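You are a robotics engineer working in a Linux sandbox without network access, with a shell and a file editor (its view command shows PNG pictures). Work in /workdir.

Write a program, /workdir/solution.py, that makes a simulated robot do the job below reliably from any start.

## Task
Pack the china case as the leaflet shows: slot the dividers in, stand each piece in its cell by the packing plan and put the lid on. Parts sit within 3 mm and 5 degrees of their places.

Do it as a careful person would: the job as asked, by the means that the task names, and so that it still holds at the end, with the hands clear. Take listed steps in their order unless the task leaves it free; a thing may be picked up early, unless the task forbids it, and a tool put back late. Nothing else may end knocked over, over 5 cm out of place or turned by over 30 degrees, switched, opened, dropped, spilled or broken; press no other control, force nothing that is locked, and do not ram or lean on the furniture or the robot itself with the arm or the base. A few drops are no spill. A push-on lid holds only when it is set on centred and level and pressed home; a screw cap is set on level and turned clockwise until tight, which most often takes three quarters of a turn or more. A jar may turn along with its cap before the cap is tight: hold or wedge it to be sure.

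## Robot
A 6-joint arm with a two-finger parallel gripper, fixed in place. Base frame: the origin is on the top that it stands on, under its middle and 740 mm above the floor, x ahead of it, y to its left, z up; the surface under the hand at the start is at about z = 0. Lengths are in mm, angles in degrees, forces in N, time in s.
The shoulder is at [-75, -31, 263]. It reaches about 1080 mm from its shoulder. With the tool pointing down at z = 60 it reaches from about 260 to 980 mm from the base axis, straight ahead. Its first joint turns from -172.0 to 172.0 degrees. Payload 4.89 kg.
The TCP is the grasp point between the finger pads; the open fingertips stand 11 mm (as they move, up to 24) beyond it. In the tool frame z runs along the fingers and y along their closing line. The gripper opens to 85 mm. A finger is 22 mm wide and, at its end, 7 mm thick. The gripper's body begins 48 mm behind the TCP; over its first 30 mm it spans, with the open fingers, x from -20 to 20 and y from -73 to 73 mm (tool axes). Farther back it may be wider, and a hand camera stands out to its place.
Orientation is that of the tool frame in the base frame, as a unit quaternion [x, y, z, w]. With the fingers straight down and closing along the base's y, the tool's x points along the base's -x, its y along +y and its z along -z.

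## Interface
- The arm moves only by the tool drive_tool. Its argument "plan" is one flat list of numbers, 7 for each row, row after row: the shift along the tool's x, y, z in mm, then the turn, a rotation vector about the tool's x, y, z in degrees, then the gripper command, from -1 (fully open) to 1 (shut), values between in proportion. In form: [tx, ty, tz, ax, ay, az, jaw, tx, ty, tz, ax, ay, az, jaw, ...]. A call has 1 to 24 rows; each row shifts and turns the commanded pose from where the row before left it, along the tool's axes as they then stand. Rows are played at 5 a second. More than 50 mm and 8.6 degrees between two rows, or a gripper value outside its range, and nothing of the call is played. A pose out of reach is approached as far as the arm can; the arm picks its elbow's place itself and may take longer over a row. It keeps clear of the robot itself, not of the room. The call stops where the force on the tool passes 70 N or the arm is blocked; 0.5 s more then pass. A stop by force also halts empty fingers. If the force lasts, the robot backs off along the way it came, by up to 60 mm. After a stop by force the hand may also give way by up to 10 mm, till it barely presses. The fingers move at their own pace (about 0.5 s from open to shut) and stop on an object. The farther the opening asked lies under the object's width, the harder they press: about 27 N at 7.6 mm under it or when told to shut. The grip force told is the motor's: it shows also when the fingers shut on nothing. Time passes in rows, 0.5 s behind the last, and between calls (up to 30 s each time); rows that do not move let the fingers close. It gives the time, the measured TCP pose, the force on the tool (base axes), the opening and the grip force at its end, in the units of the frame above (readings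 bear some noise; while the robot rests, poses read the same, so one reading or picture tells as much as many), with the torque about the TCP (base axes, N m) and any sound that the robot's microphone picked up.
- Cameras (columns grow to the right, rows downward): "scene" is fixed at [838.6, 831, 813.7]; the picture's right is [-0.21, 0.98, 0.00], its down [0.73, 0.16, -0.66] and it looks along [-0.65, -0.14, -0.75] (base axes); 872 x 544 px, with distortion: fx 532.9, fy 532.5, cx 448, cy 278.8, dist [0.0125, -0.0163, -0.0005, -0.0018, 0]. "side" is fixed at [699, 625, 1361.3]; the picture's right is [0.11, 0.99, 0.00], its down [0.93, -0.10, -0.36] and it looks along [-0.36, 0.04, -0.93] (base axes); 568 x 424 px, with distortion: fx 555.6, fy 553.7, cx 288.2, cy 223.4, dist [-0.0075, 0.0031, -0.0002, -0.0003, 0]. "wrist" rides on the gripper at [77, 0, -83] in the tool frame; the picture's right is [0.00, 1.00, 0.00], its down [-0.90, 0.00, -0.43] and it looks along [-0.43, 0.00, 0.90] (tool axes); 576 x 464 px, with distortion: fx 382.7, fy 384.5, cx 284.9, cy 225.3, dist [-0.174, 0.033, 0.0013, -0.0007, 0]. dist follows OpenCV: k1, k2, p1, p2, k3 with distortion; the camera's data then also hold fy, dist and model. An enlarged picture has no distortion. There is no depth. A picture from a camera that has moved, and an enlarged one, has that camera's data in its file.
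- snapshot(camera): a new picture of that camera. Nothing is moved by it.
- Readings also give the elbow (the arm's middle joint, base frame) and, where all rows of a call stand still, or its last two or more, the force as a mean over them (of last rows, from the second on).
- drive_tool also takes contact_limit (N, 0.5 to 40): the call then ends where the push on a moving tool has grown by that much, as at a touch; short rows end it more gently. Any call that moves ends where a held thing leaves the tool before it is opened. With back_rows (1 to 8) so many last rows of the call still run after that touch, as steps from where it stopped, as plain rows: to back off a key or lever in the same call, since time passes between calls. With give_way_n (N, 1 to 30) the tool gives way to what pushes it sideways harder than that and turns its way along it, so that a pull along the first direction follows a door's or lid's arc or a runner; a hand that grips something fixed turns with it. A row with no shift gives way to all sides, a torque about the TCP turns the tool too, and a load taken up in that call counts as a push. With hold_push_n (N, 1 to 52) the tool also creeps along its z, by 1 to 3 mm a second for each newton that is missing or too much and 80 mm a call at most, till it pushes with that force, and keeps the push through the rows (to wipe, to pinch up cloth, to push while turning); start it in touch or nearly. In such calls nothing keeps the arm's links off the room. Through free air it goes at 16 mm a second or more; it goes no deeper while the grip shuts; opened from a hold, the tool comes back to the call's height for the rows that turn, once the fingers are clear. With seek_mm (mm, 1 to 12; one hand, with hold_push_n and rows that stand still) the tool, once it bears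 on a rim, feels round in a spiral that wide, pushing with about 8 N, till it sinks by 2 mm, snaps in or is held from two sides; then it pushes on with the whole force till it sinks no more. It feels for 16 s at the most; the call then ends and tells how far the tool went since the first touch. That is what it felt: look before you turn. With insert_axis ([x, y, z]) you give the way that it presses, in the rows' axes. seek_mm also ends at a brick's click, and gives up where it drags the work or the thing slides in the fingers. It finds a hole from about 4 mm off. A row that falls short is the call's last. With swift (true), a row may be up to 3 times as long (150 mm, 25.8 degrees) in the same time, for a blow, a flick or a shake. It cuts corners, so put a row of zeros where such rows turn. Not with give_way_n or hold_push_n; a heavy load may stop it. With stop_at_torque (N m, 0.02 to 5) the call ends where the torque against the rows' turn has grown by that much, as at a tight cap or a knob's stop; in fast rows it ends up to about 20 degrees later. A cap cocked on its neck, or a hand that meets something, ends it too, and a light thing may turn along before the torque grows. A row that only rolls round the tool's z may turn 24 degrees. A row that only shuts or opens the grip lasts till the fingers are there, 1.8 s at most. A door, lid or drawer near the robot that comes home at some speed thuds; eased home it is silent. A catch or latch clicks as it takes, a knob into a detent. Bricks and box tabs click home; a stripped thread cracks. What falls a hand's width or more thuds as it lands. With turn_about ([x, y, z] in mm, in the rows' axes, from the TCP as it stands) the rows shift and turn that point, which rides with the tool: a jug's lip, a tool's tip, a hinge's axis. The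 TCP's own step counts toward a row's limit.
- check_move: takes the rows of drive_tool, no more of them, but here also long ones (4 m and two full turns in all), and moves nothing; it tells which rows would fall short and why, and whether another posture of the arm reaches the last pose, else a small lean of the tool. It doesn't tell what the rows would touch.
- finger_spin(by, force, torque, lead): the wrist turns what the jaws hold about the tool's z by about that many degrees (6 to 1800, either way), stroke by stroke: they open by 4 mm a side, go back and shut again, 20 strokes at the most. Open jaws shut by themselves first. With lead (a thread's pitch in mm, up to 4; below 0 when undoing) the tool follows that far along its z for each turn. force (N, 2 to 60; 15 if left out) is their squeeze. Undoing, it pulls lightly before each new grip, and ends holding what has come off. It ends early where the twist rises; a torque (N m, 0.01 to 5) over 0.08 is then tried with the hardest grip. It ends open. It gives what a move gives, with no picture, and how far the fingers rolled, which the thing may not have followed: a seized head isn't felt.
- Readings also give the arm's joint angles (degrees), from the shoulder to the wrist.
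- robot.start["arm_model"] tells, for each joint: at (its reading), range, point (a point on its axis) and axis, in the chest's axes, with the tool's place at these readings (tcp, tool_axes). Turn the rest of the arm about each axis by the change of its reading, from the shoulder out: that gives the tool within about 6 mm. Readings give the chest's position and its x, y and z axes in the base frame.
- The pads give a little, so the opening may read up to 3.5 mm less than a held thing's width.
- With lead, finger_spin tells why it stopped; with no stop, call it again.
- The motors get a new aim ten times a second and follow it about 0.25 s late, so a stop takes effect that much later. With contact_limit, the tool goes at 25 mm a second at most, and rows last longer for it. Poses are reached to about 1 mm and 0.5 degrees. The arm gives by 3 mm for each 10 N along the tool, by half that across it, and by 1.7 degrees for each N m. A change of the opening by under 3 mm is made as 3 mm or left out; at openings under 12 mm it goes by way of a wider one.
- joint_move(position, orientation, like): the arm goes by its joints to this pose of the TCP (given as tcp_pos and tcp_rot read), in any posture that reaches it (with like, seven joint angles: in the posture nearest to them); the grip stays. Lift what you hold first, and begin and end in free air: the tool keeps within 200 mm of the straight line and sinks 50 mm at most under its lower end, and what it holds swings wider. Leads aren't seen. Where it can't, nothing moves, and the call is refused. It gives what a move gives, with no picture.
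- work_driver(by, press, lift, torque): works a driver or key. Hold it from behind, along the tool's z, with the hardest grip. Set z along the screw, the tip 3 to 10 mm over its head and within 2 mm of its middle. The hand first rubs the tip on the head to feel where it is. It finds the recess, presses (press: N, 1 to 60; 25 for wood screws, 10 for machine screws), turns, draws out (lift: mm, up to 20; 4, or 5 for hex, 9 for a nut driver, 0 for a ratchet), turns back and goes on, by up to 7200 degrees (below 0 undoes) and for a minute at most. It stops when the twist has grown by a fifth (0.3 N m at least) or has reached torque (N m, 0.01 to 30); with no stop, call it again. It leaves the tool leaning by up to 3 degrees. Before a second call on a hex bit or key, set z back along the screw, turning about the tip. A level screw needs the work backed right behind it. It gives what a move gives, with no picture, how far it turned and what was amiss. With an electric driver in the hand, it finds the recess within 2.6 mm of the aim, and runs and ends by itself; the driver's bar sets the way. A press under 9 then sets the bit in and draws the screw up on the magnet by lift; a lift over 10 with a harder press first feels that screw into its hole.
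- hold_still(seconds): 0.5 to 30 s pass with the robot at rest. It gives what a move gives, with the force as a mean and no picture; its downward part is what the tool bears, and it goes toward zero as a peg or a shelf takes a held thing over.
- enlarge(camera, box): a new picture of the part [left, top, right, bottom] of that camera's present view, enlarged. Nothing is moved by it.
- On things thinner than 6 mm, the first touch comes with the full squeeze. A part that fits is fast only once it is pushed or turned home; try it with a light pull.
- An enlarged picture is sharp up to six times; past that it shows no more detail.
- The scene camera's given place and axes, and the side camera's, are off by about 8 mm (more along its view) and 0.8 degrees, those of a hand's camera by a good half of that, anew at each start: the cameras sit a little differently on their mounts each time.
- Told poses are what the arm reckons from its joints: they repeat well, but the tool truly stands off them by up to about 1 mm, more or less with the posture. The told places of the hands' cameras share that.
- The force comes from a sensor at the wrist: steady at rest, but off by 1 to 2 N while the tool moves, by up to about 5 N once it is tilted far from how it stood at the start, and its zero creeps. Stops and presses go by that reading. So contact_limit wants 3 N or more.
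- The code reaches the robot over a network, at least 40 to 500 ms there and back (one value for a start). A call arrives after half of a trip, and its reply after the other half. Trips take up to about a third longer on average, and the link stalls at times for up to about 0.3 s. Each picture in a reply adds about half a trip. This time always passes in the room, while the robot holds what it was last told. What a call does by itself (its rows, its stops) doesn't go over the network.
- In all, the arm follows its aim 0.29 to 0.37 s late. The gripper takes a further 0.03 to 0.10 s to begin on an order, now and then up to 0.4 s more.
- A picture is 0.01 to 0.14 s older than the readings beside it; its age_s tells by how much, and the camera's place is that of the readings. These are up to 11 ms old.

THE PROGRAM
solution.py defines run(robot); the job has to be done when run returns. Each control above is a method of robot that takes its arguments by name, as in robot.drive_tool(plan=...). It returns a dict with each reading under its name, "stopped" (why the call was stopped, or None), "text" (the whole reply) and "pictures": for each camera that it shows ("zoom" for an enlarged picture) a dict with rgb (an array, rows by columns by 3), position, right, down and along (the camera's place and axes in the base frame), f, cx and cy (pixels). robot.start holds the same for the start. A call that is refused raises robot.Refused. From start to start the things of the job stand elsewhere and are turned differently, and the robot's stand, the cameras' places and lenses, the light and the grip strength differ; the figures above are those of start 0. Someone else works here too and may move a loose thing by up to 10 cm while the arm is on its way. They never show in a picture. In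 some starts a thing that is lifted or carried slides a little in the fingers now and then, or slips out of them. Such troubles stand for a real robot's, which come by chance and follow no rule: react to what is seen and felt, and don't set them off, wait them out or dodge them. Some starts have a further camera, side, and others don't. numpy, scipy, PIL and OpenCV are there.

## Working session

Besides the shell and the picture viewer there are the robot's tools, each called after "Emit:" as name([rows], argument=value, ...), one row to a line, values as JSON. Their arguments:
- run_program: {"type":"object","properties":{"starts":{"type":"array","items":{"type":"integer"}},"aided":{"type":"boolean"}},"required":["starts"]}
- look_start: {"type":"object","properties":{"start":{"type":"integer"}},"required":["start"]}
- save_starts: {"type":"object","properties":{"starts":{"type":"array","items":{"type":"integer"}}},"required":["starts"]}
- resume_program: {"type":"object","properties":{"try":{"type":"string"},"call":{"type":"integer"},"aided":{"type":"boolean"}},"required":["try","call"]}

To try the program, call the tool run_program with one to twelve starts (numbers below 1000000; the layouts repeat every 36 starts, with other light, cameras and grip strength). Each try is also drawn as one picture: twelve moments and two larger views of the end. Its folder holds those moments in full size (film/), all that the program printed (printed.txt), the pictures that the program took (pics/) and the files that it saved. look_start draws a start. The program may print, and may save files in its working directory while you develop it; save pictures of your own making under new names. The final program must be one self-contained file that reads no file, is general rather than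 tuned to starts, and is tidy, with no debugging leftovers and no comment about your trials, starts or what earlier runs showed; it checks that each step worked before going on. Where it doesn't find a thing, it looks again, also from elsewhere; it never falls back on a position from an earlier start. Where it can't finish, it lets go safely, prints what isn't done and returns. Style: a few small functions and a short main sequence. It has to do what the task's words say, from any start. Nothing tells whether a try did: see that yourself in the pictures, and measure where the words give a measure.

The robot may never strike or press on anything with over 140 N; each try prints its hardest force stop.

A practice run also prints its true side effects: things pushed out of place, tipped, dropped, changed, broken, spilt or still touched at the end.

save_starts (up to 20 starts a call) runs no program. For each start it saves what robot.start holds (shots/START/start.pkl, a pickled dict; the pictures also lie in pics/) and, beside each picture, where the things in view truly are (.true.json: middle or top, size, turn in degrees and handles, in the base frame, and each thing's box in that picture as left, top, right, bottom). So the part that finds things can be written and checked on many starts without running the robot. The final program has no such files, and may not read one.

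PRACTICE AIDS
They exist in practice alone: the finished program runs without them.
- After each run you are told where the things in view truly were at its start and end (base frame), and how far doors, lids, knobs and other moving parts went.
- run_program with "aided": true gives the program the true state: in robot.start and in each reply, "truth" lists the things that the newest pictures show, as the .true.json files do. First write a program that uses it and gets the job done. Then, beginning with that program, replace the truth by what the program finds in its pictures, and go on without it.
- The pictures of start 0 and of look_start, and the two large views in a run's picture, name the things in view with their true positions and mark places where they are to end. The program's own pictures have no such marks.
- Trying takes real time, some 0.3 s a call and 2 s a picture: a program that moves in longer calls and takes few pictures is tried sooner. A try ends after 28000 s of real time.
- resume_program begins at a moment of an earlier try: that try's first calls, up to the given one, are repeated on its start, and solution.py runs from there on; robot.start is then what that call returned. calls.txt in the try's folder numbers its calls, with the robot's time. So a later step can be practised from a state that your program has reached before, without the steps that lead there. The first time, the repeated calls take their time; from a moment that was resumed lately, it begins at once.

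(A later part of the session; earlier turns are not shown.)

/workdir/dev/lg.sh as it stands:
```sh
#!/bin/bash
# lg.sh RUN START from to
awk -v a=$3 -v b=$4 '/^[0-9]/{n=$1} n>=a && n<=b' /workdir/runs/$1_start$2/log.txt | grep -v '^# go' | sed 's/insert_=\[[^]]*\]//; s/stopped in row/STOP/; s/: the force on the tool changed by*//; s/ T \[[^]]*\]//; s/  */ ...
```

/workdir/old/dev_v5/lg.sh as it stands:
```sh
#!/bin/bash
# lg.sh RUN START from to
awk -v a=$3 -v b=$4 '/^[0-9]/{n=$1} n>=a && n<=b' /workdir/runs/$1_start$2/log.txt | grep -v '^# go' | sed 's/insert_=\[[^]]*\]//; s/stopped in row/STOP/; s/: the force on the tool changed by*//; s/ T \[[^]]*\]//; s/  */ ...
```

```bash
cd /workdir; dev/lg.sh 033 7 618 632 150 | grep -v "r1 " | tail -9; echo; dev/lg.sh 033 16 255 303 150 | grep -v "r1 \|pic" | sed 's/ F \[[^]]*\]//' | tail -26
```

```text
# NO row 12: the arm would meet the robot's body; short by 4.0 mm and 11.0 degrees; another pos
# NO row 14: the arm would meet the robot's body; short by 4.0 mm and 12.0 degrees; another pos
626 t944 r5 [390.8 -75.1 330.7] h23.2 F [-1.9, 0.3, -2.0] o 52.0 
627 t950 r24 [405.2 -27.2 329.5] h-107.4 F [-1.3, -2.4, -2.3] o 52.0 
628 t952 r9 [410.4 -8.8 329.1] h-156.3 F [-2.3, -2.5, -2.0] o 52.0 
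629 t954 r5 [410.4 -8.3 170.3] h-156.5 F [-1.8, -2.2, -1.9] o 52.0 
630 t956 r3 [411.6 -8.1 87.4] h-156.5 F [-1.9, -2.7, -2.6] o 52.0 
632 t960 r9 contact=4 [419.9 -41.5 80. ] h-156.5 F [-2.0, -2.5, -2.8] o 52.0 STOP 9: the arm was blocked (forearm on 
# SETBACK something is in the way at the short divider

274 t353 r24 [ 851.2 -419.7 188.2] h-116.4 o 19.6 
275 t356 r14 [ 891.7 -435. 169.3] h155.3 o 19.6 
276 t358 r3 [ 892.1 -434.9 96.3] h155.2 o 19.6 
278 t361 r9 contact=4 [ 891.4 -435.8 45.2] h155.3 o 19.6 
# gripped long divider
280 t364 r7 [ 891.3 -434. 170.3] h154.8 o 4.0 | long divider [37.8 0.1 -7.3] yaw 0 tilt 0
284 t368 r12 [ 520.7 -234.6 168.4] h-179.4 o 4.0 | long divider [38.7 0. -7.4] yaw 0 tilt 0
# still [-0.88 0.17 -0.09] [0.73]
# slid long divider [-0.2 -0. -0. -0. ] 0.74 -38
287 t369 r3 [ 614.4 -259.8 169.6] h-179.2 o 4.0 | long divider [38.4 -0.3 -6.6] yaw 0 tilt 0
288 t373 r14 contact=4 [ 614.2 -259.7 102.3] h-179.2 o 4.0 | long divider [38.2 -0.2 -7.3] yaw 0 tilt 0
289 t374 r2 [ 613.9 -260.6 102.7] h-179.3 o 4.0 | long divider [37.9 -0.1 -7.7] yaw 0 tilt 1
290 t375 r2 [ 613.8 -260.5 102.2] h-179.2 o 4.0 | long divider [37.8 -0. -7.2] yaw 0 tilt 0
291 t378 r24 contact=3 [ 614. -260.4 76.4] h-179.2 o 4.0 STOP 15 | long divider [38. 0.1 -6.4] yaw 0 tilt 1
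292 t384 r24 hold_pu=3.5 [ 614.9 -260.4 66.8] h-179.9 o 4.0 | long divider [37.9 -0.4 -2.8] yaw -0 tilt 4
293 t387 r11 contact=3 [ 616. -259.8 51.7] h-179.7 o 4.0 STOP 11 | long divider [37. -0. 2.3] yaw -0 tilt 10
# wiggled 1 3.2
# seated 3.2
295 t390 r7 [ 615.1 -259.8 170.3] h-179.7 o 14.0 
299 t394 r6 [ 568.4 -261.7 170.4] h-179.3 o 0.0 
300 t395 r2 [ 569.1 -260. 118.6] h-179.3 o 0.0 | long divider [ -7.9 0.1 -68.6] yaw -1 tilt 11
301 t397 r8 contact=8 [ 569.5 -261.1 99. ] h-179.3 o 0.0 STOP 7 | long divider [ -7.5 -0. -49. ] yaw -1 tilt 11
302 t398 r24 contact=10 [ 569.4 -261.1 99. ] h-179.3 o 0.0 STOP 7 | long divider [ -7.6 -0. -49. ] yaw -1 tilt 11
303 t400 r4 [ 568.4 -260.4 169.8] h-179.3 o 0.0 
# pressed 25.0
# SETBACK the long divider is not home
```

```bash
cd /workdir; ls; ls dev old; wc -l dev/s*.py
```

```text
__pycache__
dev
old
pics
runs
shots
solution.py
start0
v
dev:
base.py
build.sh
c_div.py
c_fall.py
cal1.py
cards.py
col.py
collect.py
data.py
dbg.py
div.pkl
env.py
ev.sh
fake.py
fall.pkl
geo.py
lg.sh
lint.py
meas.py
meas2.py
mont.py
rk.sh
s1_shapes.py
s2_vision.py
s3_arm.py
s4_bench.py
s5_hands.py
s6_job.py
scenes.pkl
show.py
sub.py
sum.py
t_cal.py
t_close.py
t_div.py
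t_fall.py
t_gl.py
t_hand.py
t_hand2.py
t_pieces.py
t_plan.py
t_rack.py
t_salt.py
t_scene.py
t_sits.py
v_div.py
ver.py
x1.pkl
x_div.py
x_map.py
x_piece.py
x_rack.py
x_settle.py
x_wall.py

old:
dev_v5
s1_shapes.py
s2_v4.py
s2_vision.py
s3_arm.py
s4_bench.py
s5_job.py
  183 dev/s1_shapes.py
  358 dev/s2_vision.py
  221 dev/s3_arm.py
  192 dev/s4_bench.py
  276 dev/s5_hands.py
  190 dev/s6_job.py
    8 dev/show.py
    2 dev/sub.py
   21 dev/sum.py
 1451 total
```

```bash
cd /workdir; diff -u old/dev_v5/s1_shapes.py dev/s1_shapes.py; diff -u old/dev_v5/s2_vision.py dev/s2_vision.py; diff -u old/dev_v5/s3_arm.py dev/s3_arm.py; diff -u old/dev_v5/s4_bench.py dev/s4_bench.py
```

```text
--- old/dev_v5/s1_shapes.py	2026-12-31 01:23:49.007130479 +0000
+++ dev/s1_shapes.py	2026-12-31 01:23:49.244419632 +0000
@@ -1,6 +1,7 @@
 """Pack the china case: dividers in, each piece into its cell by the plan, lid on.
 
-Lengths are in mm, angles in degrees. A pose on the table is (x, y, yaw).
+Lengths are in mm, angles in degrees. A pose on the table is (x, y, yaw);
+a thing that may lie propped up has (height, roll, pitch) as well.
 """
 from collections import namedtuple
 from itertools import chain
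@@ -25,7 +26,8 @@
 
 def place(pose, points):
     """Points of a thing's own frame, in the base frame."""
-    return np.asarray(points, float) @ spin('z', pose[2]).T + [pose[0], pose[1], 0]
+    x, y, yaw, height, roll, pitch = (*pose, 0, 0, 0)[:6]
+    return np.asarray(points, float) @ spin('ZYX', (yaw, pitch, roll)).T + [x, y, height]
 
 
 def apart(a, b):
@@ -71,8 +73,9 @@
 # parts: convex point sets whose outlines show, the uppermost first.
 # probes: (colour, weight, points, heights); a probe counts where the colour shows at all its heights.
 # edge: the colour step from outside to inside of the outline. bulk: points that the hand keeps off.
-Thing = namedtuple('Thing', 'name parts probes edge bulk')
-WARMER, BRIGHTER = np.array([1., 0, -1]), np.array([.4, .5, .2])
+# slack: how far its pose may be fitted.
+Thing = namedtuple('Thing', 'name parts probes edge bulk slack', defaults=[(20, 20, 10)])
+WARMER, BRIGHTER, YELLOWER = np.array([1., 0, -1]), np.array([.4, .5, .2]), np.array([.5, .6, -.5])
 
 FLOOR, SHOULDER, RIM, PITCH = 8, 40, 50, 56
 MOUTH = block(220, 108, RIM)
@@ -172,7 +175,7 @@
     face, around = border(length - 12, 30), border(length + 16, 58)
     probes = [('tan', .7, face, (4,)), ('tan', -.6, around, (2,)), ('tan', -.2, notches, (4,)),
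               ('table', -.3, face, (4,)), ('table', .3, around, (2,))]
-    return (Thing('fallen ' + item.name, [block(length, 42, 0, 4)], probes, WARMER, None),
+    return (Thing('fallen ' + item.name, [block(length, 42, 0, 4)], probes, YELLOWER, None, (20, 20, 10, 15, 8, 6)),
             item._replace(pinch=np.array([0, 0, 10]), width=42, bottom=border(length, 42)))
 
 
--- old/dev_v5/s2_vision.py	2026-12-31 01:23:49.010607824 +0000
+++ dev/s2_vision.py	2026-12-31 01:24:14.082647354 +0000
@@ -164,9 +164,11 @@
     return values[:-1], doubt[:-1], np.array(met)
 
 
-def refine(views, thing, pose, reaches=(12, 8, 4, 2, 1), slack=(20, 20, 10)):
-    """Fit the pose of a thing that stands on the table."""
-    return fit(views, lambda p: ([place(p, part) for part in thing.parts], None), thing.edge, pose, slack, reaches)
+def refine(views, thing, pose, reaches=(12, 8, 4, 2, 1), slack=None):
+    """Fit the pose of a thing on the table."""
+    slack = slack or thing.slack
+    return fit(views, lambda p: ([place(p, part) for part in thing.parts], None), thing.edge,
+               (*pose, 0, 0, 0)[:len(slack)], slack, reaches)
 
 
 def traced(view, part):
@@ -224,7 +226,7 @@
         colours = sum(weight * view.share(colour, place(pose, points) + [0, 0, heights[-1]])
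                       for colour, weight, points, heights in thing.probes)
         mistaken = (thing is CASE or thing is LID) and (traced(view, place(pose, MOUTH)) > .4) != (thing is CASE)
-        options.append((colours + met[0] - mistaken - (doubt.max() > 2), pose))
+        options.append((colours + met[0] - mistaken - (doubt[:3].max() > 2), pose))
     quality, pose = max(options, key=lambda option: option[0])
     note('pin', thing.name, np.round([o[0] for o in options], 2), pose.round(1))
     return pose, quality > (1.25 if thing.bulk is None else 1.1)
@@ -239,7 +241,7 @@
 
 def calibrate(views, case):
     """The case's pose and the wrist camera's mount, from views of the case from all round."""
-    values, _, met = fit(views, lambda v: ([place(v, CASE.parts[0])], v[3:]), CASE.edge,
+    values, _, met = fit(views, lambda v: ([place(v[:3], CASE.parts[0])], v[3:]), CASE.edge,
                          [*case, *views[0].mount], (20, 20, 10, 8, 8, 8, 1, 1, 1), (16, 12, 8, 4, 2, 1, 1))
     return values[:3], values[3:], met
 
--- old/dev_v5/s3_arm.py	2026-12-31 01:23:49.009272632 +0000
+++ dev/s3_arm.py	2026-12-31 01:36:21.216018846 +0000
@@ -195,22 +195,25 @@
         for _ in range(2):
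             self.follow([aside, (stance.position, axes)])
 
+    def rub(self, stances):
+        """Drive through stances with a light push downward."""
+        self.travel(stances, hold_push_n=3.5, insert_axis=(self.axes.T @ [0, 0, -1]).tolist())
+
     def wiggle(self, size, stance):
-        """Feel about with a light push, along, across and by turning."""
+        """Feel about along, across and by turning."""
         here, beats = self.position, np.linspace(0, 2 * np.pi, 25)[1:]
         way = [Stance(here + place((0, 0, stance.heading), [size * np.sin(t), size * np.sin(3 * t), 0]),
                       stance.heading + .4 * size * np.sin(2 * t), stance.tilt) for t in beats]
-        down = self.axes.T @ [0, 0, -1]
-        self.travel(way, hold_push_n=3.5, insert_axis=down.tolist())
+        self.rub(way)
 
     def set_opening(self, width):
         self.jaw = float(np.clip(1 - width / 42.5, -1, 1))
         self.follow([(self.position, self.axes)])
 
-    def grip(self):
-        """Shut the fingers. True if something is between them."""
-        self.set_opening(0)
-        return self.reading['opening'] > 1.5
+    def grip(self, least=0):
+        """Shut the fingers, no further than this. True if something is between them."""
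+        self.set_opening(least)
+        return self.reading['opening'] > least + 1.5
 
     def look(self, camera='wrist'):
         height, width = self.robot.start['pictures'][camera]['rgb'].shape[:2]
--- old/dev_v5/s4_bench.py	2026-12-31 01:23:49.007906330 +0000
+++ dev/s4_bench.py	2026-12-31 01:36:21.215716065 +0000
@@ -7,7 +7,8 @@
 
     def __init__(self, robot):
         self.arm = Arm(robot)
-        self.poses, self.plan, self.loose = {}, [], []
+        self.poses, self.plan = {}, []
+        self.loose, self.racked = [], []  # the pieces that stand about; the dividers in the rack
         self.fitted, self.packed = set(), set()  # the dividers and lid that are in place; the cells that are filled
         self.held = None  # the item in the fingers and the stance at which it was taken
         self.setbacks, self.blocked = 0, []  # in the present step; the grips at which the fingers met something too early
@@ -22,11 +23,16 @@
     def cell_floor(self, cell):
         return place(self.case, [*cell, FLOOR])
 
+    def racked_faces(self):
+        return [place(pose, lattice(np.linspace(-.51, .51, 24) * np.ptp(item.bottom[:, 0]), (-3, 3), (16, 32, 48)))
+                for item, _, pose in self.racked]
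+
     def obstacles(self):
         points = [place(self.poses[thing.name], thing.bulk) for thing in (CASE, LID, RACK, PLAN, LEAFLET)
                   if thing.name in self.poses and not (thing is LID and self.held and self.held[0] is COVER)]
         feet = [sighting.foot for sighting in self.loose] + [self.cell_floor(cell) for cell in self.packed]
-        return cKDTree(np.vstack([STAND, *points, *(rings((22, 62), (22, 40), (22, 20), count=20) + foot for foot in feet)]))
+        pieces = [rings((22, 62), (22, 40), (22, 20), count=20) + foot for foot in feet]
+        return cKDTree(np.vstack([STAND, *points, *pieces, *self.racked_faces()]))
 
     def room(self, stances, opening, obstacles):
         """The least gap between hand, wrist or load and the obstacles, or between the hand's body and the table."""
@@ -100,8 +106,10 @@
             for part in OPEN_HAND:
                 view.hide(self.arm.position + part @ self.arm.axes.T)
             for other, solid in SOLIDS:
-                if other.name in self.poses:
+                if other.name in self.poses and not (other is RACK and thing.edge is YELLOWER):  # a divider shows on it
                     view.hide(place(self.poses[other.name], solid))
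+            for faces in self.racked_faces():
+                view.hide(faces)
             for seen in self.loose:
                 view.hide(rings((23, 0), (23, 64)) + seen.foot)
         return view
@@ -153,6 +161,7 @@
         """The pose of a fallen divider or piece, and the item that it makes as it lies."""
         thing, item = FALLEN[name]
         self.find(thing, TRAVEL)
+        note('propped', self.poses[thing.name].round(1))
         return self.poses.pop(thing.name), item
 
     def note_pieces(self, view):
```

```bash
cd /workdir; diff -u old/dev_v5/s5_hands.py dev/s5_hands.py; diff -u old/dev_v5/s6_job.py dev/s6_job.py
```

```text
--- old/dev_v5/s5_hands.py	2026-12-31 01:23:49.011430745 +0000
+++ dev/s5_hands.py	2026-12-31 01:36:21.216346466 +0000
@@ -13,9 +13,13 @@
             for tilt in TILTS for heading in headings)
 
 
+def untried(bench, stances):
+    return (s for s in stances if not any(alike(s, blocked) for blocked in bench.blocked))
+
+
 def approach(bench, stances, opening):
     """Open the fingers and bring them over the first stance that will do."""
-    stance = bench.choose((s for s in stances if not any(alike(s, blocked) for blocked in bench.blocked)), opening, 3)
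+    stance = bench.choose(untried(bench, stances), opening, 3)
     note('approach', stance.position.round(), np.round(stance[1:]))
     bench.arm.set_opening(opening)
     bench.go(lifted(stance, 50))
@@ -30,7 +34,8 @@
     if (arm.position - stance.position) @ side > 2.5:
         bench.blocked.append(stance)
         raise Setback(f'something is in the way at the {item.name}')
-    require(arm.grip() and -4.5 < arm.reading['opening'] - item.width < 1.7, f'the fingers missed the {item.name}')
+    least = item.width - 12 if stance.position[2] < TIP + 2 else 0  # shut, the fingers would reach into the table
+    require(arm.grip(least) and -4.5 < arm.reading['opening'] - item.width < 1.7, f'the fingers missed the {item.name}')
     bench.held = item, stance
     note('gripped', item.name)
     require(arm.move(lifted(stance, lift or TRAVEL - stance.position[2]), step=20), f'the {item.name} slipped out of the fingers')
@@ -210,19 +215,50 @@
                 frame = lid + [0, 0, turn]
                 pinch = place(frame, [13 - OVERHANG - half, aside - 3 * np.sign(lean), 61])
                 middle = place(frame, [length / 2 - OVERHANG - half, aside, 0])
-                yield np.array([*middle[:2], frame[2] + 180 * (lean > 0)]), grip_stance(pinch, frame[2], 0, lean)
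+                yield (*middle[:2], frame[2] + 180 * (lean > 0), 42), grip_stance(pinch, frame[2], 0, lean)
+
+
+def drag_clear(bench, flat, pose):
+    """Draw a fallen divider to a bare spot with the fingertips, by the way that rubs least on other things."""
+    def rubbing(spot):
+        shifts = np.linspace(0, (spot - face) * [1, 1, 0], int(apart(spot, face) / 15) + 2)
+        overlap = np.maximum(14 - obstacles.query(edge + shifts[:, None], distance_upper_bound=14)[0], 0)
+        return overlap.sum() + 4 * overlap[-1].sum() + len(shifts)
+
+    arm, obstacles, face = bench.arm, bench.obstacles(), place(pose, [0, 0, 4])
+    edge = np.vstack([place(pose[:3], flat.bottom) + [0, 0, face[2] + up] for up in (12, 38)])
+    spots = [spot for spot in bench.bare_spots() if 350 < apart(spot, SHOULDER_AT) < 850]
+    require(spots, 'there is no bare spot on the table')
+    shift = (min(spots, key=rubbing) - face) * [1, 1, 0]
+    note('drag', shift.round())
+    stances = (grip_stance(face + (TIP - PAD) * UP, pose[2] + turn, tilt) for tilt in TILTS for turn in (0, 180, 90, -90))
+    stance = approach(bench, (s for s in stances if in_reach(s._replace(position=s.position + shift))), 0)
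+    arm.feel_down(lifted(stance, -10))
+    arm.rub(line(arm.stance, arm.stance._replace(position=arm.position + shift), 5))
+    arm.move(at_height(arm.stance, TRAVEL), step=20)
+
+
+def lay_free(bench, item):
+    """Bring a fallen divider to lie flat with room by its edges. Gives its pose, the item that it makes and its grips."""
+    for _ in range(5):
+        pose, flat = bench.find_fallen(item.name)
+        obstacles = bench.obstacles()
+        edges = [s for s in untried(bench, lying_grips(flat, pose[:3], [(0,), (180,)]))
+                 if in_reach(at_height(s, TRAVEL)) and bench.room(descent(s), flat.width + 11, obstacles) > 6]
+        if edges and pose[3] < 6:
+            return pose, flat, edges
+        drag_clear(bench, flat, pose)
+    raise Setback(f'the {item.name} lies where the fingers cannot get round it')
 
 
 def rack_again(bench, item, row):
     """Stand a fallen divider in the rack. It is laid on the lid first, so that a finger gets under its end."""
-    def edge_grip(pose, turn, height=0):
-        return grip_stance(place(pose, flat.pinch + [0, 0, height]), pose[2] + turn)
-
-    arm, rack, length = bench.arm, bench.poses[RACK.name], np.ptp(item.bottom[:, 0])
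+    arm, length = bench.arm, np.ptp(item.bottom[:, 0])
     bench.find(LID)
-    pose, flat = bench.find_fallen(item.name)
-    edges = approach(bench, (edge_grip(pose, turn) for turn in (0, 180)), flat.width + 11)
-    rests = [(edge_grip(rest, edges.heading - pose[2], 42), faces) for rest, faces in rests_on_lid(bench.poses[LID.name], length)]
+    pose, flat, edges = lay_free(bench, item)
+    rack, edges = bench.poses[RACK.name], approach(bench, edges, flat.width + 11)
+    rests = [(lying_grips(flat, rest, [(edges.heading - pose[2],)])[0], faces)
+             for rest, faces in rests_on_lid(bench.poses[LID.name], length)]
     chosen = bench.choose((faces for rest, faces in rests if in_reach(rest)), 52, 6)
     rest = next(rest for rest, faces in rests if faces is chosen)
     take(bench, flat, edges)
--- old/dev_v5/s6_job.py	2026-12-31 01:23:49.100478718 +0000
+++ dev/s6_job.py	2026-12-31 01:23:49.245447374 +0000
@@ -54,12 +54,12 @@
 def take_divider(bench, item):
     for _ in range(3):
         view = bench.find(RACK)
-        racked = spot_dividers(view, bench.poses[RACK.name])
-        found = sorted((pose for seen, _, pose in racked if seen is item), key=lambda pose: apart(pose, SHOULDER_AT))
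+        bench.racked = spot_dividers(view, bench.poses[RACK.name])
+        found = sorted((pose for seen, _, pose in bench.racked if seen is item), key=lambda pose: apart(pose, SHOULDER_AT))
         if found:
             pose = refine([view], item, found[0], (5, 3, 2, 1), (3, 3, 1))[0]
             return take(bench, item, approach(bench, grips(item, [*pose[:2], 0], (pose[2], pose[2] + 180)), item.width + 16))
-        rack_again(bench, item, min(ROWS, key=[row for _, row, _ in racked].count))
+        rack_again(bench, item, min(ROWS, key=[row for _, row, _ in bench.racked].count))
     raise Setback(f'the {item.name} does not stay in the rack')
 
 
```

```bash
cd /workdir; cat dev/s1_shapes.py dev/s3_arm.py
```

```text
"""Pack the china case: dividers in, each piece into its cell by the plan, lid on.

Lengths are in mm, angles in degrees. A pose on the table is (x, y, yaw);
a thing that may lie propped up has (height, roll, pitch) as well.
"""
from collections import namedtuple
from itertools import chain

import cv2
import numpy as np
from scipy import ndimage
from scipy.optimize import least_squares, linear_sum_assignment
from scipy.spatial import cKDTree
from scipy.spatial.transform import Rotation


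# ---------------------------------------------------------------- geometry

def spin(axis, angle):
    return Rotation.from_euler(axis, angle, degrees=True).as_matrix()


def wrap(angle, period=360):
    return (angle + period / 2) % period - period / 2


def place(pose, points):
    """Points of a thing's own frame, in the base frame."""
    x, y, yaw, height, roll, pitch = (*pose, 0, 0, 0)[:6]
    return np.asarray(points, float) @ spin('ZYX', (yaw, pitch, roll)).T + [x, y, height]


def apart(a, b):
    return np.hypot(a[0] - b[0], a[1] - b[1])


def within(pose, spot, along, across):
    """Whether a spot lies in a rectangle about the pose."""
    return (abs(place((0, 0, -pose[2]), [*(spot[:2] - pose[:2]), 0])[:2]) < (along, across)).all()


def lattice(xs, ys, zs=(0,)):
    return np.array([(x, y, z) for x in xs for y in ys for z in zs], float)


def block(length, width, *heights):
    return lattice((-length / 2, length / 2), (-width / 2, width / 2), heights)


def border(length, width):
    """Points round a rectangle."""
    xs, ys = np.linspace(-length / 2, length / 2, 9), np.linspace(-width / 2, width / 2, 7)
    return np.vstack([lattice(xs, ys[[0, -1]]), lattice(xs[[0, -1]], ys[1:-1])])


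def sheet(length, width, height):
    return lattice(*(np.linspace(-side / 2, side / 2, int(side / 8) + 1) for side in (length, width)), (height,))


def rings(*profile, count=32):
    """Points on circles (radius, height) round the upright axis."""
    a = np.linspace(0, 2 * np.pi, count, endpoint=False)
    return np.vstack([np.c_[r * np.cos(a), r * np.sin(a), np.full(count, z)] for r, z in profile])


def on_card(xs, ups, foot):
    """Points on the face of a card that leans back from its lower edge at height foot."""
    return lattice(xs, ups) @ spin('x', 61).T + [0, 0, foot]


# ---------------------------------------------------------------- the things

# parts: convex point sets whose outlines show, the uppermost first.
# probes: (colour, weight, points, heights); a probe counts where the colour shows at all its heights.
# edge: the colour step from outside to inside of the outline. bulk: points that the hand keeps off.
# slack: how far its pose may be fitted.
Thing = namedtuple('Thing', 'name parts probes edge bulk slack', defaults=[(20, 20, 10)])
WARMER, BRIGHTER, YELLOWER = np.array([1., 0, -1]), np.array([.4, .5, .2]), np.array([.5, .6, -.5])

FLOOR, SHOULDER, RIM, PITCH = 8, 40, 50, 56
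MOUTH = block(220, 108, RIM)
HANDLE = lattice((-24, -8, 8, 24), (0,))
WALLS = [('wood', 1, border(232, 120), (4, 38)), ('wood', -.7, border(266, 154), (4, 38))]
CASE = Thing('case', [np.vstack([block(246, 134, 0, SHOULDER), block(236.6, 124.6, RIM)])],
             WALLS + [('brown', -.6, HANDLE, (63,))], WARMER, sheet(246, 134, 46))
LID = Thing('lid', [block(246, 134, 0, 42)],
            [(c, .6 * w, p, z) for c, w, p, z in WALLS] + [('brown', .4, HANDLE, (63,))], WARMER,
            np.vstack([sheet(246, 134, 42), sheet(70, 16, 66)]))
ROWS = (-35, 35, 0)  # the rack's grooves
RACK = Thing('rack', [block(260, 100, 0, 17)],
             [('warm', .6, border(246, 86), (3, 15)), ('warm', -.7, border(280, 120), (3, 15)),
              ('brown', .7, lattice(np.linspace(-120, 120, 9), (-45, -17, 17, 45)), (17,))], WARMER,
             sheet(260, 100, 17))


def card_probes(colour, weight, xs, ups, foot):
    rows = [on_card(xs, (up,), foot) for up in ups]
    return [(colour, weight / len(rows), row, (row[0, 2],)) for row in rows]


def card_bulk(width, length):
    """Points on a card, and on and in the wall that may be behind it."""
    return np.vstack([on_card(np.arange(-width / 2 - 10, width / 2 + 20, 15), np.arange(0, length + 20, 15), 0) - [0, 12, 0],
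                      lattice(np.arange(-450, 451, 30), length / 2 + np.arange(40, 500, 45), np.arange(0, 700, 30))])


DISC_XS, DISC_UPS = 68.5 * np.arange(-1.5, 2), (83, 156)
PLAN = Thing('plan', [on_card((-150, 150), (0, 222), 31)],
             card_probes('vivid', .8, DISC_XS, DISC_UPS, 31) + card_probes('red', .3, (-36, 36), (19,), 31)
             + card_probes('white', .2, (-120, -70, 70, 120), (15,), 31)
             + card_probes('vivid', -1, DISC_XS, (50, 122), 31), BRIGHTER, card_bulk(300, 257) - [0, 15, 0])
LEAFLET = Thing('leaflet', [on_card((-210, 210), (0, 302), 1)],
                card_probes('white', .6, (-200, -102, 0, 102, 200), (12, 140, 290), 1)
                + card_probes('warm', .4, (-150, -50, 50, 150), (65, 195), 1)
                + card_probes('white', -.5, (-228, 228), (30, 110, 190), 1)
                + card_probes('white', -.3, (-150, -50, 50, 150), (-18,), 1), BRIGHTER, card_bulk(420, 302))
SOLIDS = ((CASE, block(250, 138, 0, 66)), (LID, block(250, 138, 0, 46)), (RACK, block(264, 104, 0, 47)),
          (PLAN, PLAN.parts[0]), (LEAFLET, LEAFLET.parts[0]))

# What the hand carries, with its x along the hand's heading. The pads close at pinch on width.
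# slack: how far the outline in the fingers may be fitted (x, y, z, pitch).
# end: a point on the end that shows a lengthwise slide. bottom: points that keep off the things below.
Item = namedtuple('Item', 'name parts edge pinch width slack end bottom')


def divider(name, length):
    pinch = 76 - length / 2  # its rear end is then under the camera; it sags a little about the pads
    return Item(name, [block(length, 4, 47)], BRIGHTER, np.array([pinch, 0, 36]), 4, (.01, .3, .01, .01),
                (-length / 2 - .02 * pinch, 0, 47), border(length, 4) + [0, 0, 5])


def piece(name, parts, width):
    return Item(name, parts, None, np.array([0, 0, 57]), width, (6, .5, 6, .01), None, rings((21, 0), (22, 30), count=8))


LONG, SHORT = divider('long divider', 226), divider('short divider', 114)
COVER = Item('lid', [block(246, 134, 42)], WARMER, np.array([0, 0, 56]), 16, (.01, .5, 6, 4),
             (34.4, 0, 65.4), border(246, 134))

EGG_CUP = [rings((19.7, 62)), rings((22.4, 62), (22, 48), (19.5, 34), (14, 24)), rings((19, 0), (19, 3))]
CORDIAL = [rings((18.5, 64)), rings((21.5, 64), (17.5, 0))]
SHAKER = [rings((11, 66)), rings((11, 66), (16.5, 61.2)), rings((16.3, 57), (16.3, 49.5)),
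          rings((16.3, 49.5), (21.5, 21), (21, 0))]

# circles: those that show whole from above. ink: its colour on the plan, against the paper's.
Kind = namedtuple('Kind', 'item circles ink')
KINDS = {
    'yellow': Kind(piece('yellow egg cup', EGG_CUP, 45), ((19.7, 62), (22.4, 62)), (1, .85, .3)),
    'blue': Kind(piece('blue egg cup', EGG_CUP, 45), ((19.7, 62), (22.4, 62)), (.22, .38, .75)),
    'dark': Kind(piece('pepper shaker', SHAKER, 34), ((11, 66), (16.5, 61.2)), (.24, .24, .25)),
    'white': Kind(piece('salt shaker', SHAKER, 34), ((11, 66), (16.5, 61.2)), (1.04, 1.04, 1.06)),
    'red': Kind(piece('cordial cup', CORDIAL, 43), ((18.5, 64), (21.5, 64)), (.75, .22, .23)),
}
CONTENTS = ('yellow', 'yellow', 'blue', 'blue', 'dark', 'white', 'red', 'red')  # in the leaflet's order
Sighting = namedtuple('Sighting', 'score kind foot')

SLOPE = 3.5  # of a piece's axis when it lies on its side


def on_its_side(kind):
    """A fallen piece with its top towards +x, as a thing to find and as an item to take."""
    item = KINDS[kind].item
    *parts, pinch = (part @ spin('y', 90 - SLOPE).T + [-32, 0, 19] for part in (*item.parts, item.pinch))
    parts = parts[:1:-1] if kind in ('dark', 'white') else parts[1:]
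    body = lattice((-24, -14, -4) if kind in ('dark', 'white') else (2, 12, 22), (-12, 0, 12))
    probes = [(kind, .6, body, (24,)), ('table', .5, border(92, 70), (20,)),
              ('table', -.5, lattice(range(-28, 29, 8), (0,)), (24,))]
    return (Thing('fallen ' + item.name, parts, probes, None, None),
            item._replace(pinch=pinch + [1, 0, 0], width=item.width + 1, bottom=pinch + border(120, 44) - [0, 0, 22]))


def lying_flat(item, notches):
    """A fallen divider with its upper edge towards +y, as a thing to find and as an item to take."""
    length = np.ptp(item.bottom[:, 0])
    face, around = border(length - 12, 30), border(length + 16, 58)
    probes = [('tan', .7, face, (4,)), ('tan', -.6, around, (2,)), ('tan', -.2, notches, (4,)),
              ('table', -.3, face, (4,)), ('table', .3, around, (2,))]
    return (Thing('fallen ' + item.name, [block(length, 42, 0, 4)], probes, YELLOWER, None, (20, 20, 10, 15, 8, 6)),
            item._replace(pinch=np.array([0, 0, 10]), width=42, bottom=border(length, 42)))


FALLEN = {LONG.name: lying_flat(LONG, lattice((-PITCH, 0, PITCH), (7, 12, 17))),
          SHORT.name: lying_flat(SHORT, lattice((0,), (-7, -12, -17))), **{kind: on_its_side(kind) for kind in KINDS}}


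# ---------------------------------------------------------------- moving

SHOULDER_AT = np.array([60., 0, 263])
STAND = sheet(280, 356, 100) + [15, -42, 0]
ABOVE_ALL, TRAVEL = 330, 170  # heights of the TCP
STRETCH, ROLL = 806, 176  # the most for the arm and for its last joint
PAD, TIP = 12, 24  # beyond the TCP: where the pads take hold, and the shut fingers' ends
OPEN_HAND = [block(150, 100, -250, -60) + [35, 0, 0], *(block(30, 36, -50, 15) + [0, y, 0] for y in (-58, 58))]

# The fingers point down; the camera faces along heading; tilt swings the fingers that way, lean to its left.
Stance = namedtuple('Stance', 'position heading tilt lean', defaults=[0, 0])
DOWNWARD = np.diag([-1., 1, -1])


def attitude(stance):
    return spin('ZYX', (stance.heading, -stance.tilt, stance.lean)) @ DOWNWARD


def lifted(stance, by):
    return stance._replace(position=stance.position + [0, 0, by])


def descent(stance):
    return [lifted(stance, by) for by in (0, 12, 24, 36)]


def at_height(stance, height):
    return lifted(stance, height - stance.position[2])


def turn_between(a, b):
    return abs(wrap(np.subtract(a[1:], b[1:]))).max()


def alike(a, b):
    return apart(a.position, b.position) < 8 and turn_between(a, b) < 9


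def grip_stance(pinch, *angles):
    """The stance at which the pads close on this point."""
    return Stance(pinch - PAD * attitude(Stance(pinch, *angles))[:, 2], *angles)


def posture(stance):
    """The first and last joint's angles, the arm's stretch and the middles of the wrist housings."""
    axes = attitude(stance)
    centre = stance.position - 242 * axes[:, 2]
    out = centre - SHOULDER_AT
    swing = np.degrees(np.arctan2(out[1], out[0]) - np.arcsin(min(134 / np.hypot(out[0], out[1]), 1)))
    across = spin('z', swing)[:, 1]
    link = np.cross(axes[:, 2], across)
    link /= np.linalg.norm(link)
    roll = np.degrees(np.arctan2(np.cross(-link, axes[:, 0]) @ axes[:, 2], -link @ axes[:, 0]))
    inner = centre - 100 * link - 134 * across
    ahead = (inner - SHOULDER_AT) @ spin('z', swing)[:, 0]
    stretch = np.hypot(ahead, inner[2] - SHOULDER_AT[2]) * np.sign(ahead)
    return swing, roll, stretch, np.array([centre, centre - 100 * link, inner])


def in_reach(stance):
    _, roll, stretch, _ = posture(stance)
    return abs(roll) < ROLL and 170 < stretch < STRETCH


def hand(opening):
    """Balls (x, y, z, radius in the tool's frame) that cover the fingers, the gripper and its camera."""
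    half = opening / 2
    balls = [(x, side * (half + 4), z, 6) for x in (-6, 6) for side in (-1, 1) for z in (16, 0)]
    balls += [ball for side in (-1, 1) for ball in ((0, side * (half + 14), -28, 14), (0, side * 52, -63, 23))]
    return np.array(balls + [(0, 0, -95, 42), (0, 0, -150, 45), (72, 0, -103, 36)], float)


def drawn_in(stance):
    """The stance, moved towards the shoulder as far as the arm is too short for it."""
    while posture(stance)[2] > STRETCH + 4:
        stance = stance._replace(position=stance.position - (stance.position - SHOULDER_AT) * [.001, .001, 0])
    return stance


def line(start, end, step):
    """Stances along a straight way, turning the way round that the last joint allows."""
    swings = [posture(stance)[0] for stance in (start, end)]
    ends = np.array([[*s.position, swing + wrap(s.heading - swing), s.tilt, s.lean] for s, swing in zip((start, end), swings)])
    way = ends[1] - ends[0]
    count = int(max(np.linalg.norm(way[:3]) / step, abs(way[3:]).sum() / 7.5)) + 1
    return [drawn_in(Stance(p[:3], *p[3:])) for p in np.linspace(*ends, count + 1)[1:]]


def along(corners, step):
    return [stance for start, end in zip(corners, corners[1:]) for stance in line(start, end, step)]


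def kept_out(stance, radius):
    """The stance, moved at least this far out from the shoulder, with the last joint as it was."""
    out = (stance.position - SHOULDER_AT) * [1, 1, 0]
    moved = stance._replace(position=stance.position + out * max(radius / np.linalg.norm(out) - 1, 0))
    return moved._replace(heading=stance.heading + posture(moved)[0] - posture(stance)[0])


def route(start, end, height, radius):
    """The corners of a way: up, on to this height and radius, across, and down again."""
    up, down = ([s, at_height(s, max(s.position[2], TRAVEL)), kept_out(at_height(s, max(s.position[2], height)), radius)]
                for s in (start, end))
    return [drawn_in(corner) for corner in up + down[::-1]]


def roomy(options, room, wanted, least):
    """The options that have the room wanted, in their order; then the others, the roomiest first."""
    tight = []
    for option in options:
        gap = room(option)
        if gap >= wanted:
            yield option
        elif gap > least:
            tight.append((gap, option))
    note('WARN tight', np.round(sorted(gap for gap, _ in tight)[-1:]))
    yield from (option for _, option in sorted(tight, key=lambda found: -found[0]))


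class Setback(Exception):
    """A step did not work out; it may be tried again."""


def require(condition, otherwise):
    if not condition:
        raise Setback(otherwise)


class Arm:
    def __init__(self, robot):
        self.robot, self.reading = robot, robot.start
        self.jaw, self.mount = -1., np.zeros(6)

    @property
    def position(self):
        return np.array(self.reading['tcp_pos'], float)

    @property
    def axes(self):
        return Rotation.from_quat(self.reading['tcp_rot']).as_matrix()

    @property
    def stance(self):
        return Stance(self.position, *Rotation.from_matrix(self.axes @ DOWNWARD).as_euler('ZYX', degrees=True) * [1, -1, 1])

    def rows(self, poses):
        rows, at, axes = [], self.position, self.axes
        for position, new_axes in poses:
            turn = Rotation.from_matrix(axes.T @ new_axes).as_rotvec(degrees=True)
            rows.append([*axes.T @ (position - at), *turn, self.jaw])
            at, axes = position, new_axes
        return rows

    def can_pass(self, corners):
        """Whether the arm's joints and the robot's own body let the tool go by these corners."""
        way = along(corners, 36)
        way = way[::-(len(way) // 24 + 1)][::-1]
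        try:
            reply = self.robot.check_move(plan=np.ravel(self.rows((s.position, attitude(s)) for s in way)).tolist())
        except self.robot.Refused:
            return False
        return 'fall short' not in reply['text']

    def follow(self, poses, **options):
        """Drive through poses (position, axes). True if nothing stopped the tool."""
        rows = self.rows(poses)
        for first in range(0, len(rows), 24):
            try:
                self.reading = self.robot.drive_tool(plan=np.ravel(rows[first:first + 24]).tolist(), **options)
            except self.robot.Refused as refusal:
                raise Setback(f'a move was refused: {refusal}')
            if self.reading['stopped']:
                return False
        return True

    def travel(self, stances, **options):
        """Drive through stances. True if the tool got to the last."""
        return (self.follow([(s.position, attitude(s)) for s in stances], **options)
                and np.linalg.norm(self.position - stances[-1].position) < 8)

    def move(self, stance, step=36, **options):
        return self.travel(line(self.stance, stance, step), **options)

    def feel_down(self, stance, step=5, force=4):
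        """Go down gently to the stance or to the first touch. Gives the height that is left over."""
        self.move(stance, step, contact_limit=force)
        return self.position[2] - stance.position[2]

    def settle(self, stance):
        """The joints stick within half a degree: twice the same swing onto the stance cancels that."""
        axes = attitude(stance)
        aside = (stance.position + [3, 3, 8], axes @ Rotation.from_rotvec([1.5, 1.5, 2], degrees=True).as_matrix())
        for _ in range(2):
            self.follow([aside, (stance.position, axes)])

    def rub(self, stances):
        """Drive through stances with a light push downward."""
        self.travel(stances, hold_push_n=3.5, insert_axis=(self.axes.T @ [0, 0, -1]).tolist())

    def wiggle(self, size, stance):
        """Feel about along, across and by turning."""
        here, beats = self.position, np.linspace(0, 2 * np.pi, 25)[1:]
        way = [Stance(here + place((0, 0, stance.heading), [size * np.sin(t), size * np.sin(3 * t), 0]),
                      stance.heading + .4 * size * np.sin(2 * t), stance.tilt) for t in beats]
        self.rub(way)

    def set_opening(self, width):
        self.jaw = float(np.clip(1 - width / 42.5, -1, 1))
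        self.follow([(self.position, self.axes)])

    def grip(self, least=0):
        """Shut the fingers, no further than this. True if something is between them."""
        self.set_opening(least)
        return self.reading['opening'] > least + 1.5

    def look(self, camera='wrist'):
        height, width = self.robot.start['pictures'][camera]['rgb'].shape[:2]
        picture = self.robot.enlarge(camera=camera, box=[0, 0, width, height])['pictures']['zoom']
        return View(picture, self.mount if camera == 'wrist' else np.zeros(6))
```

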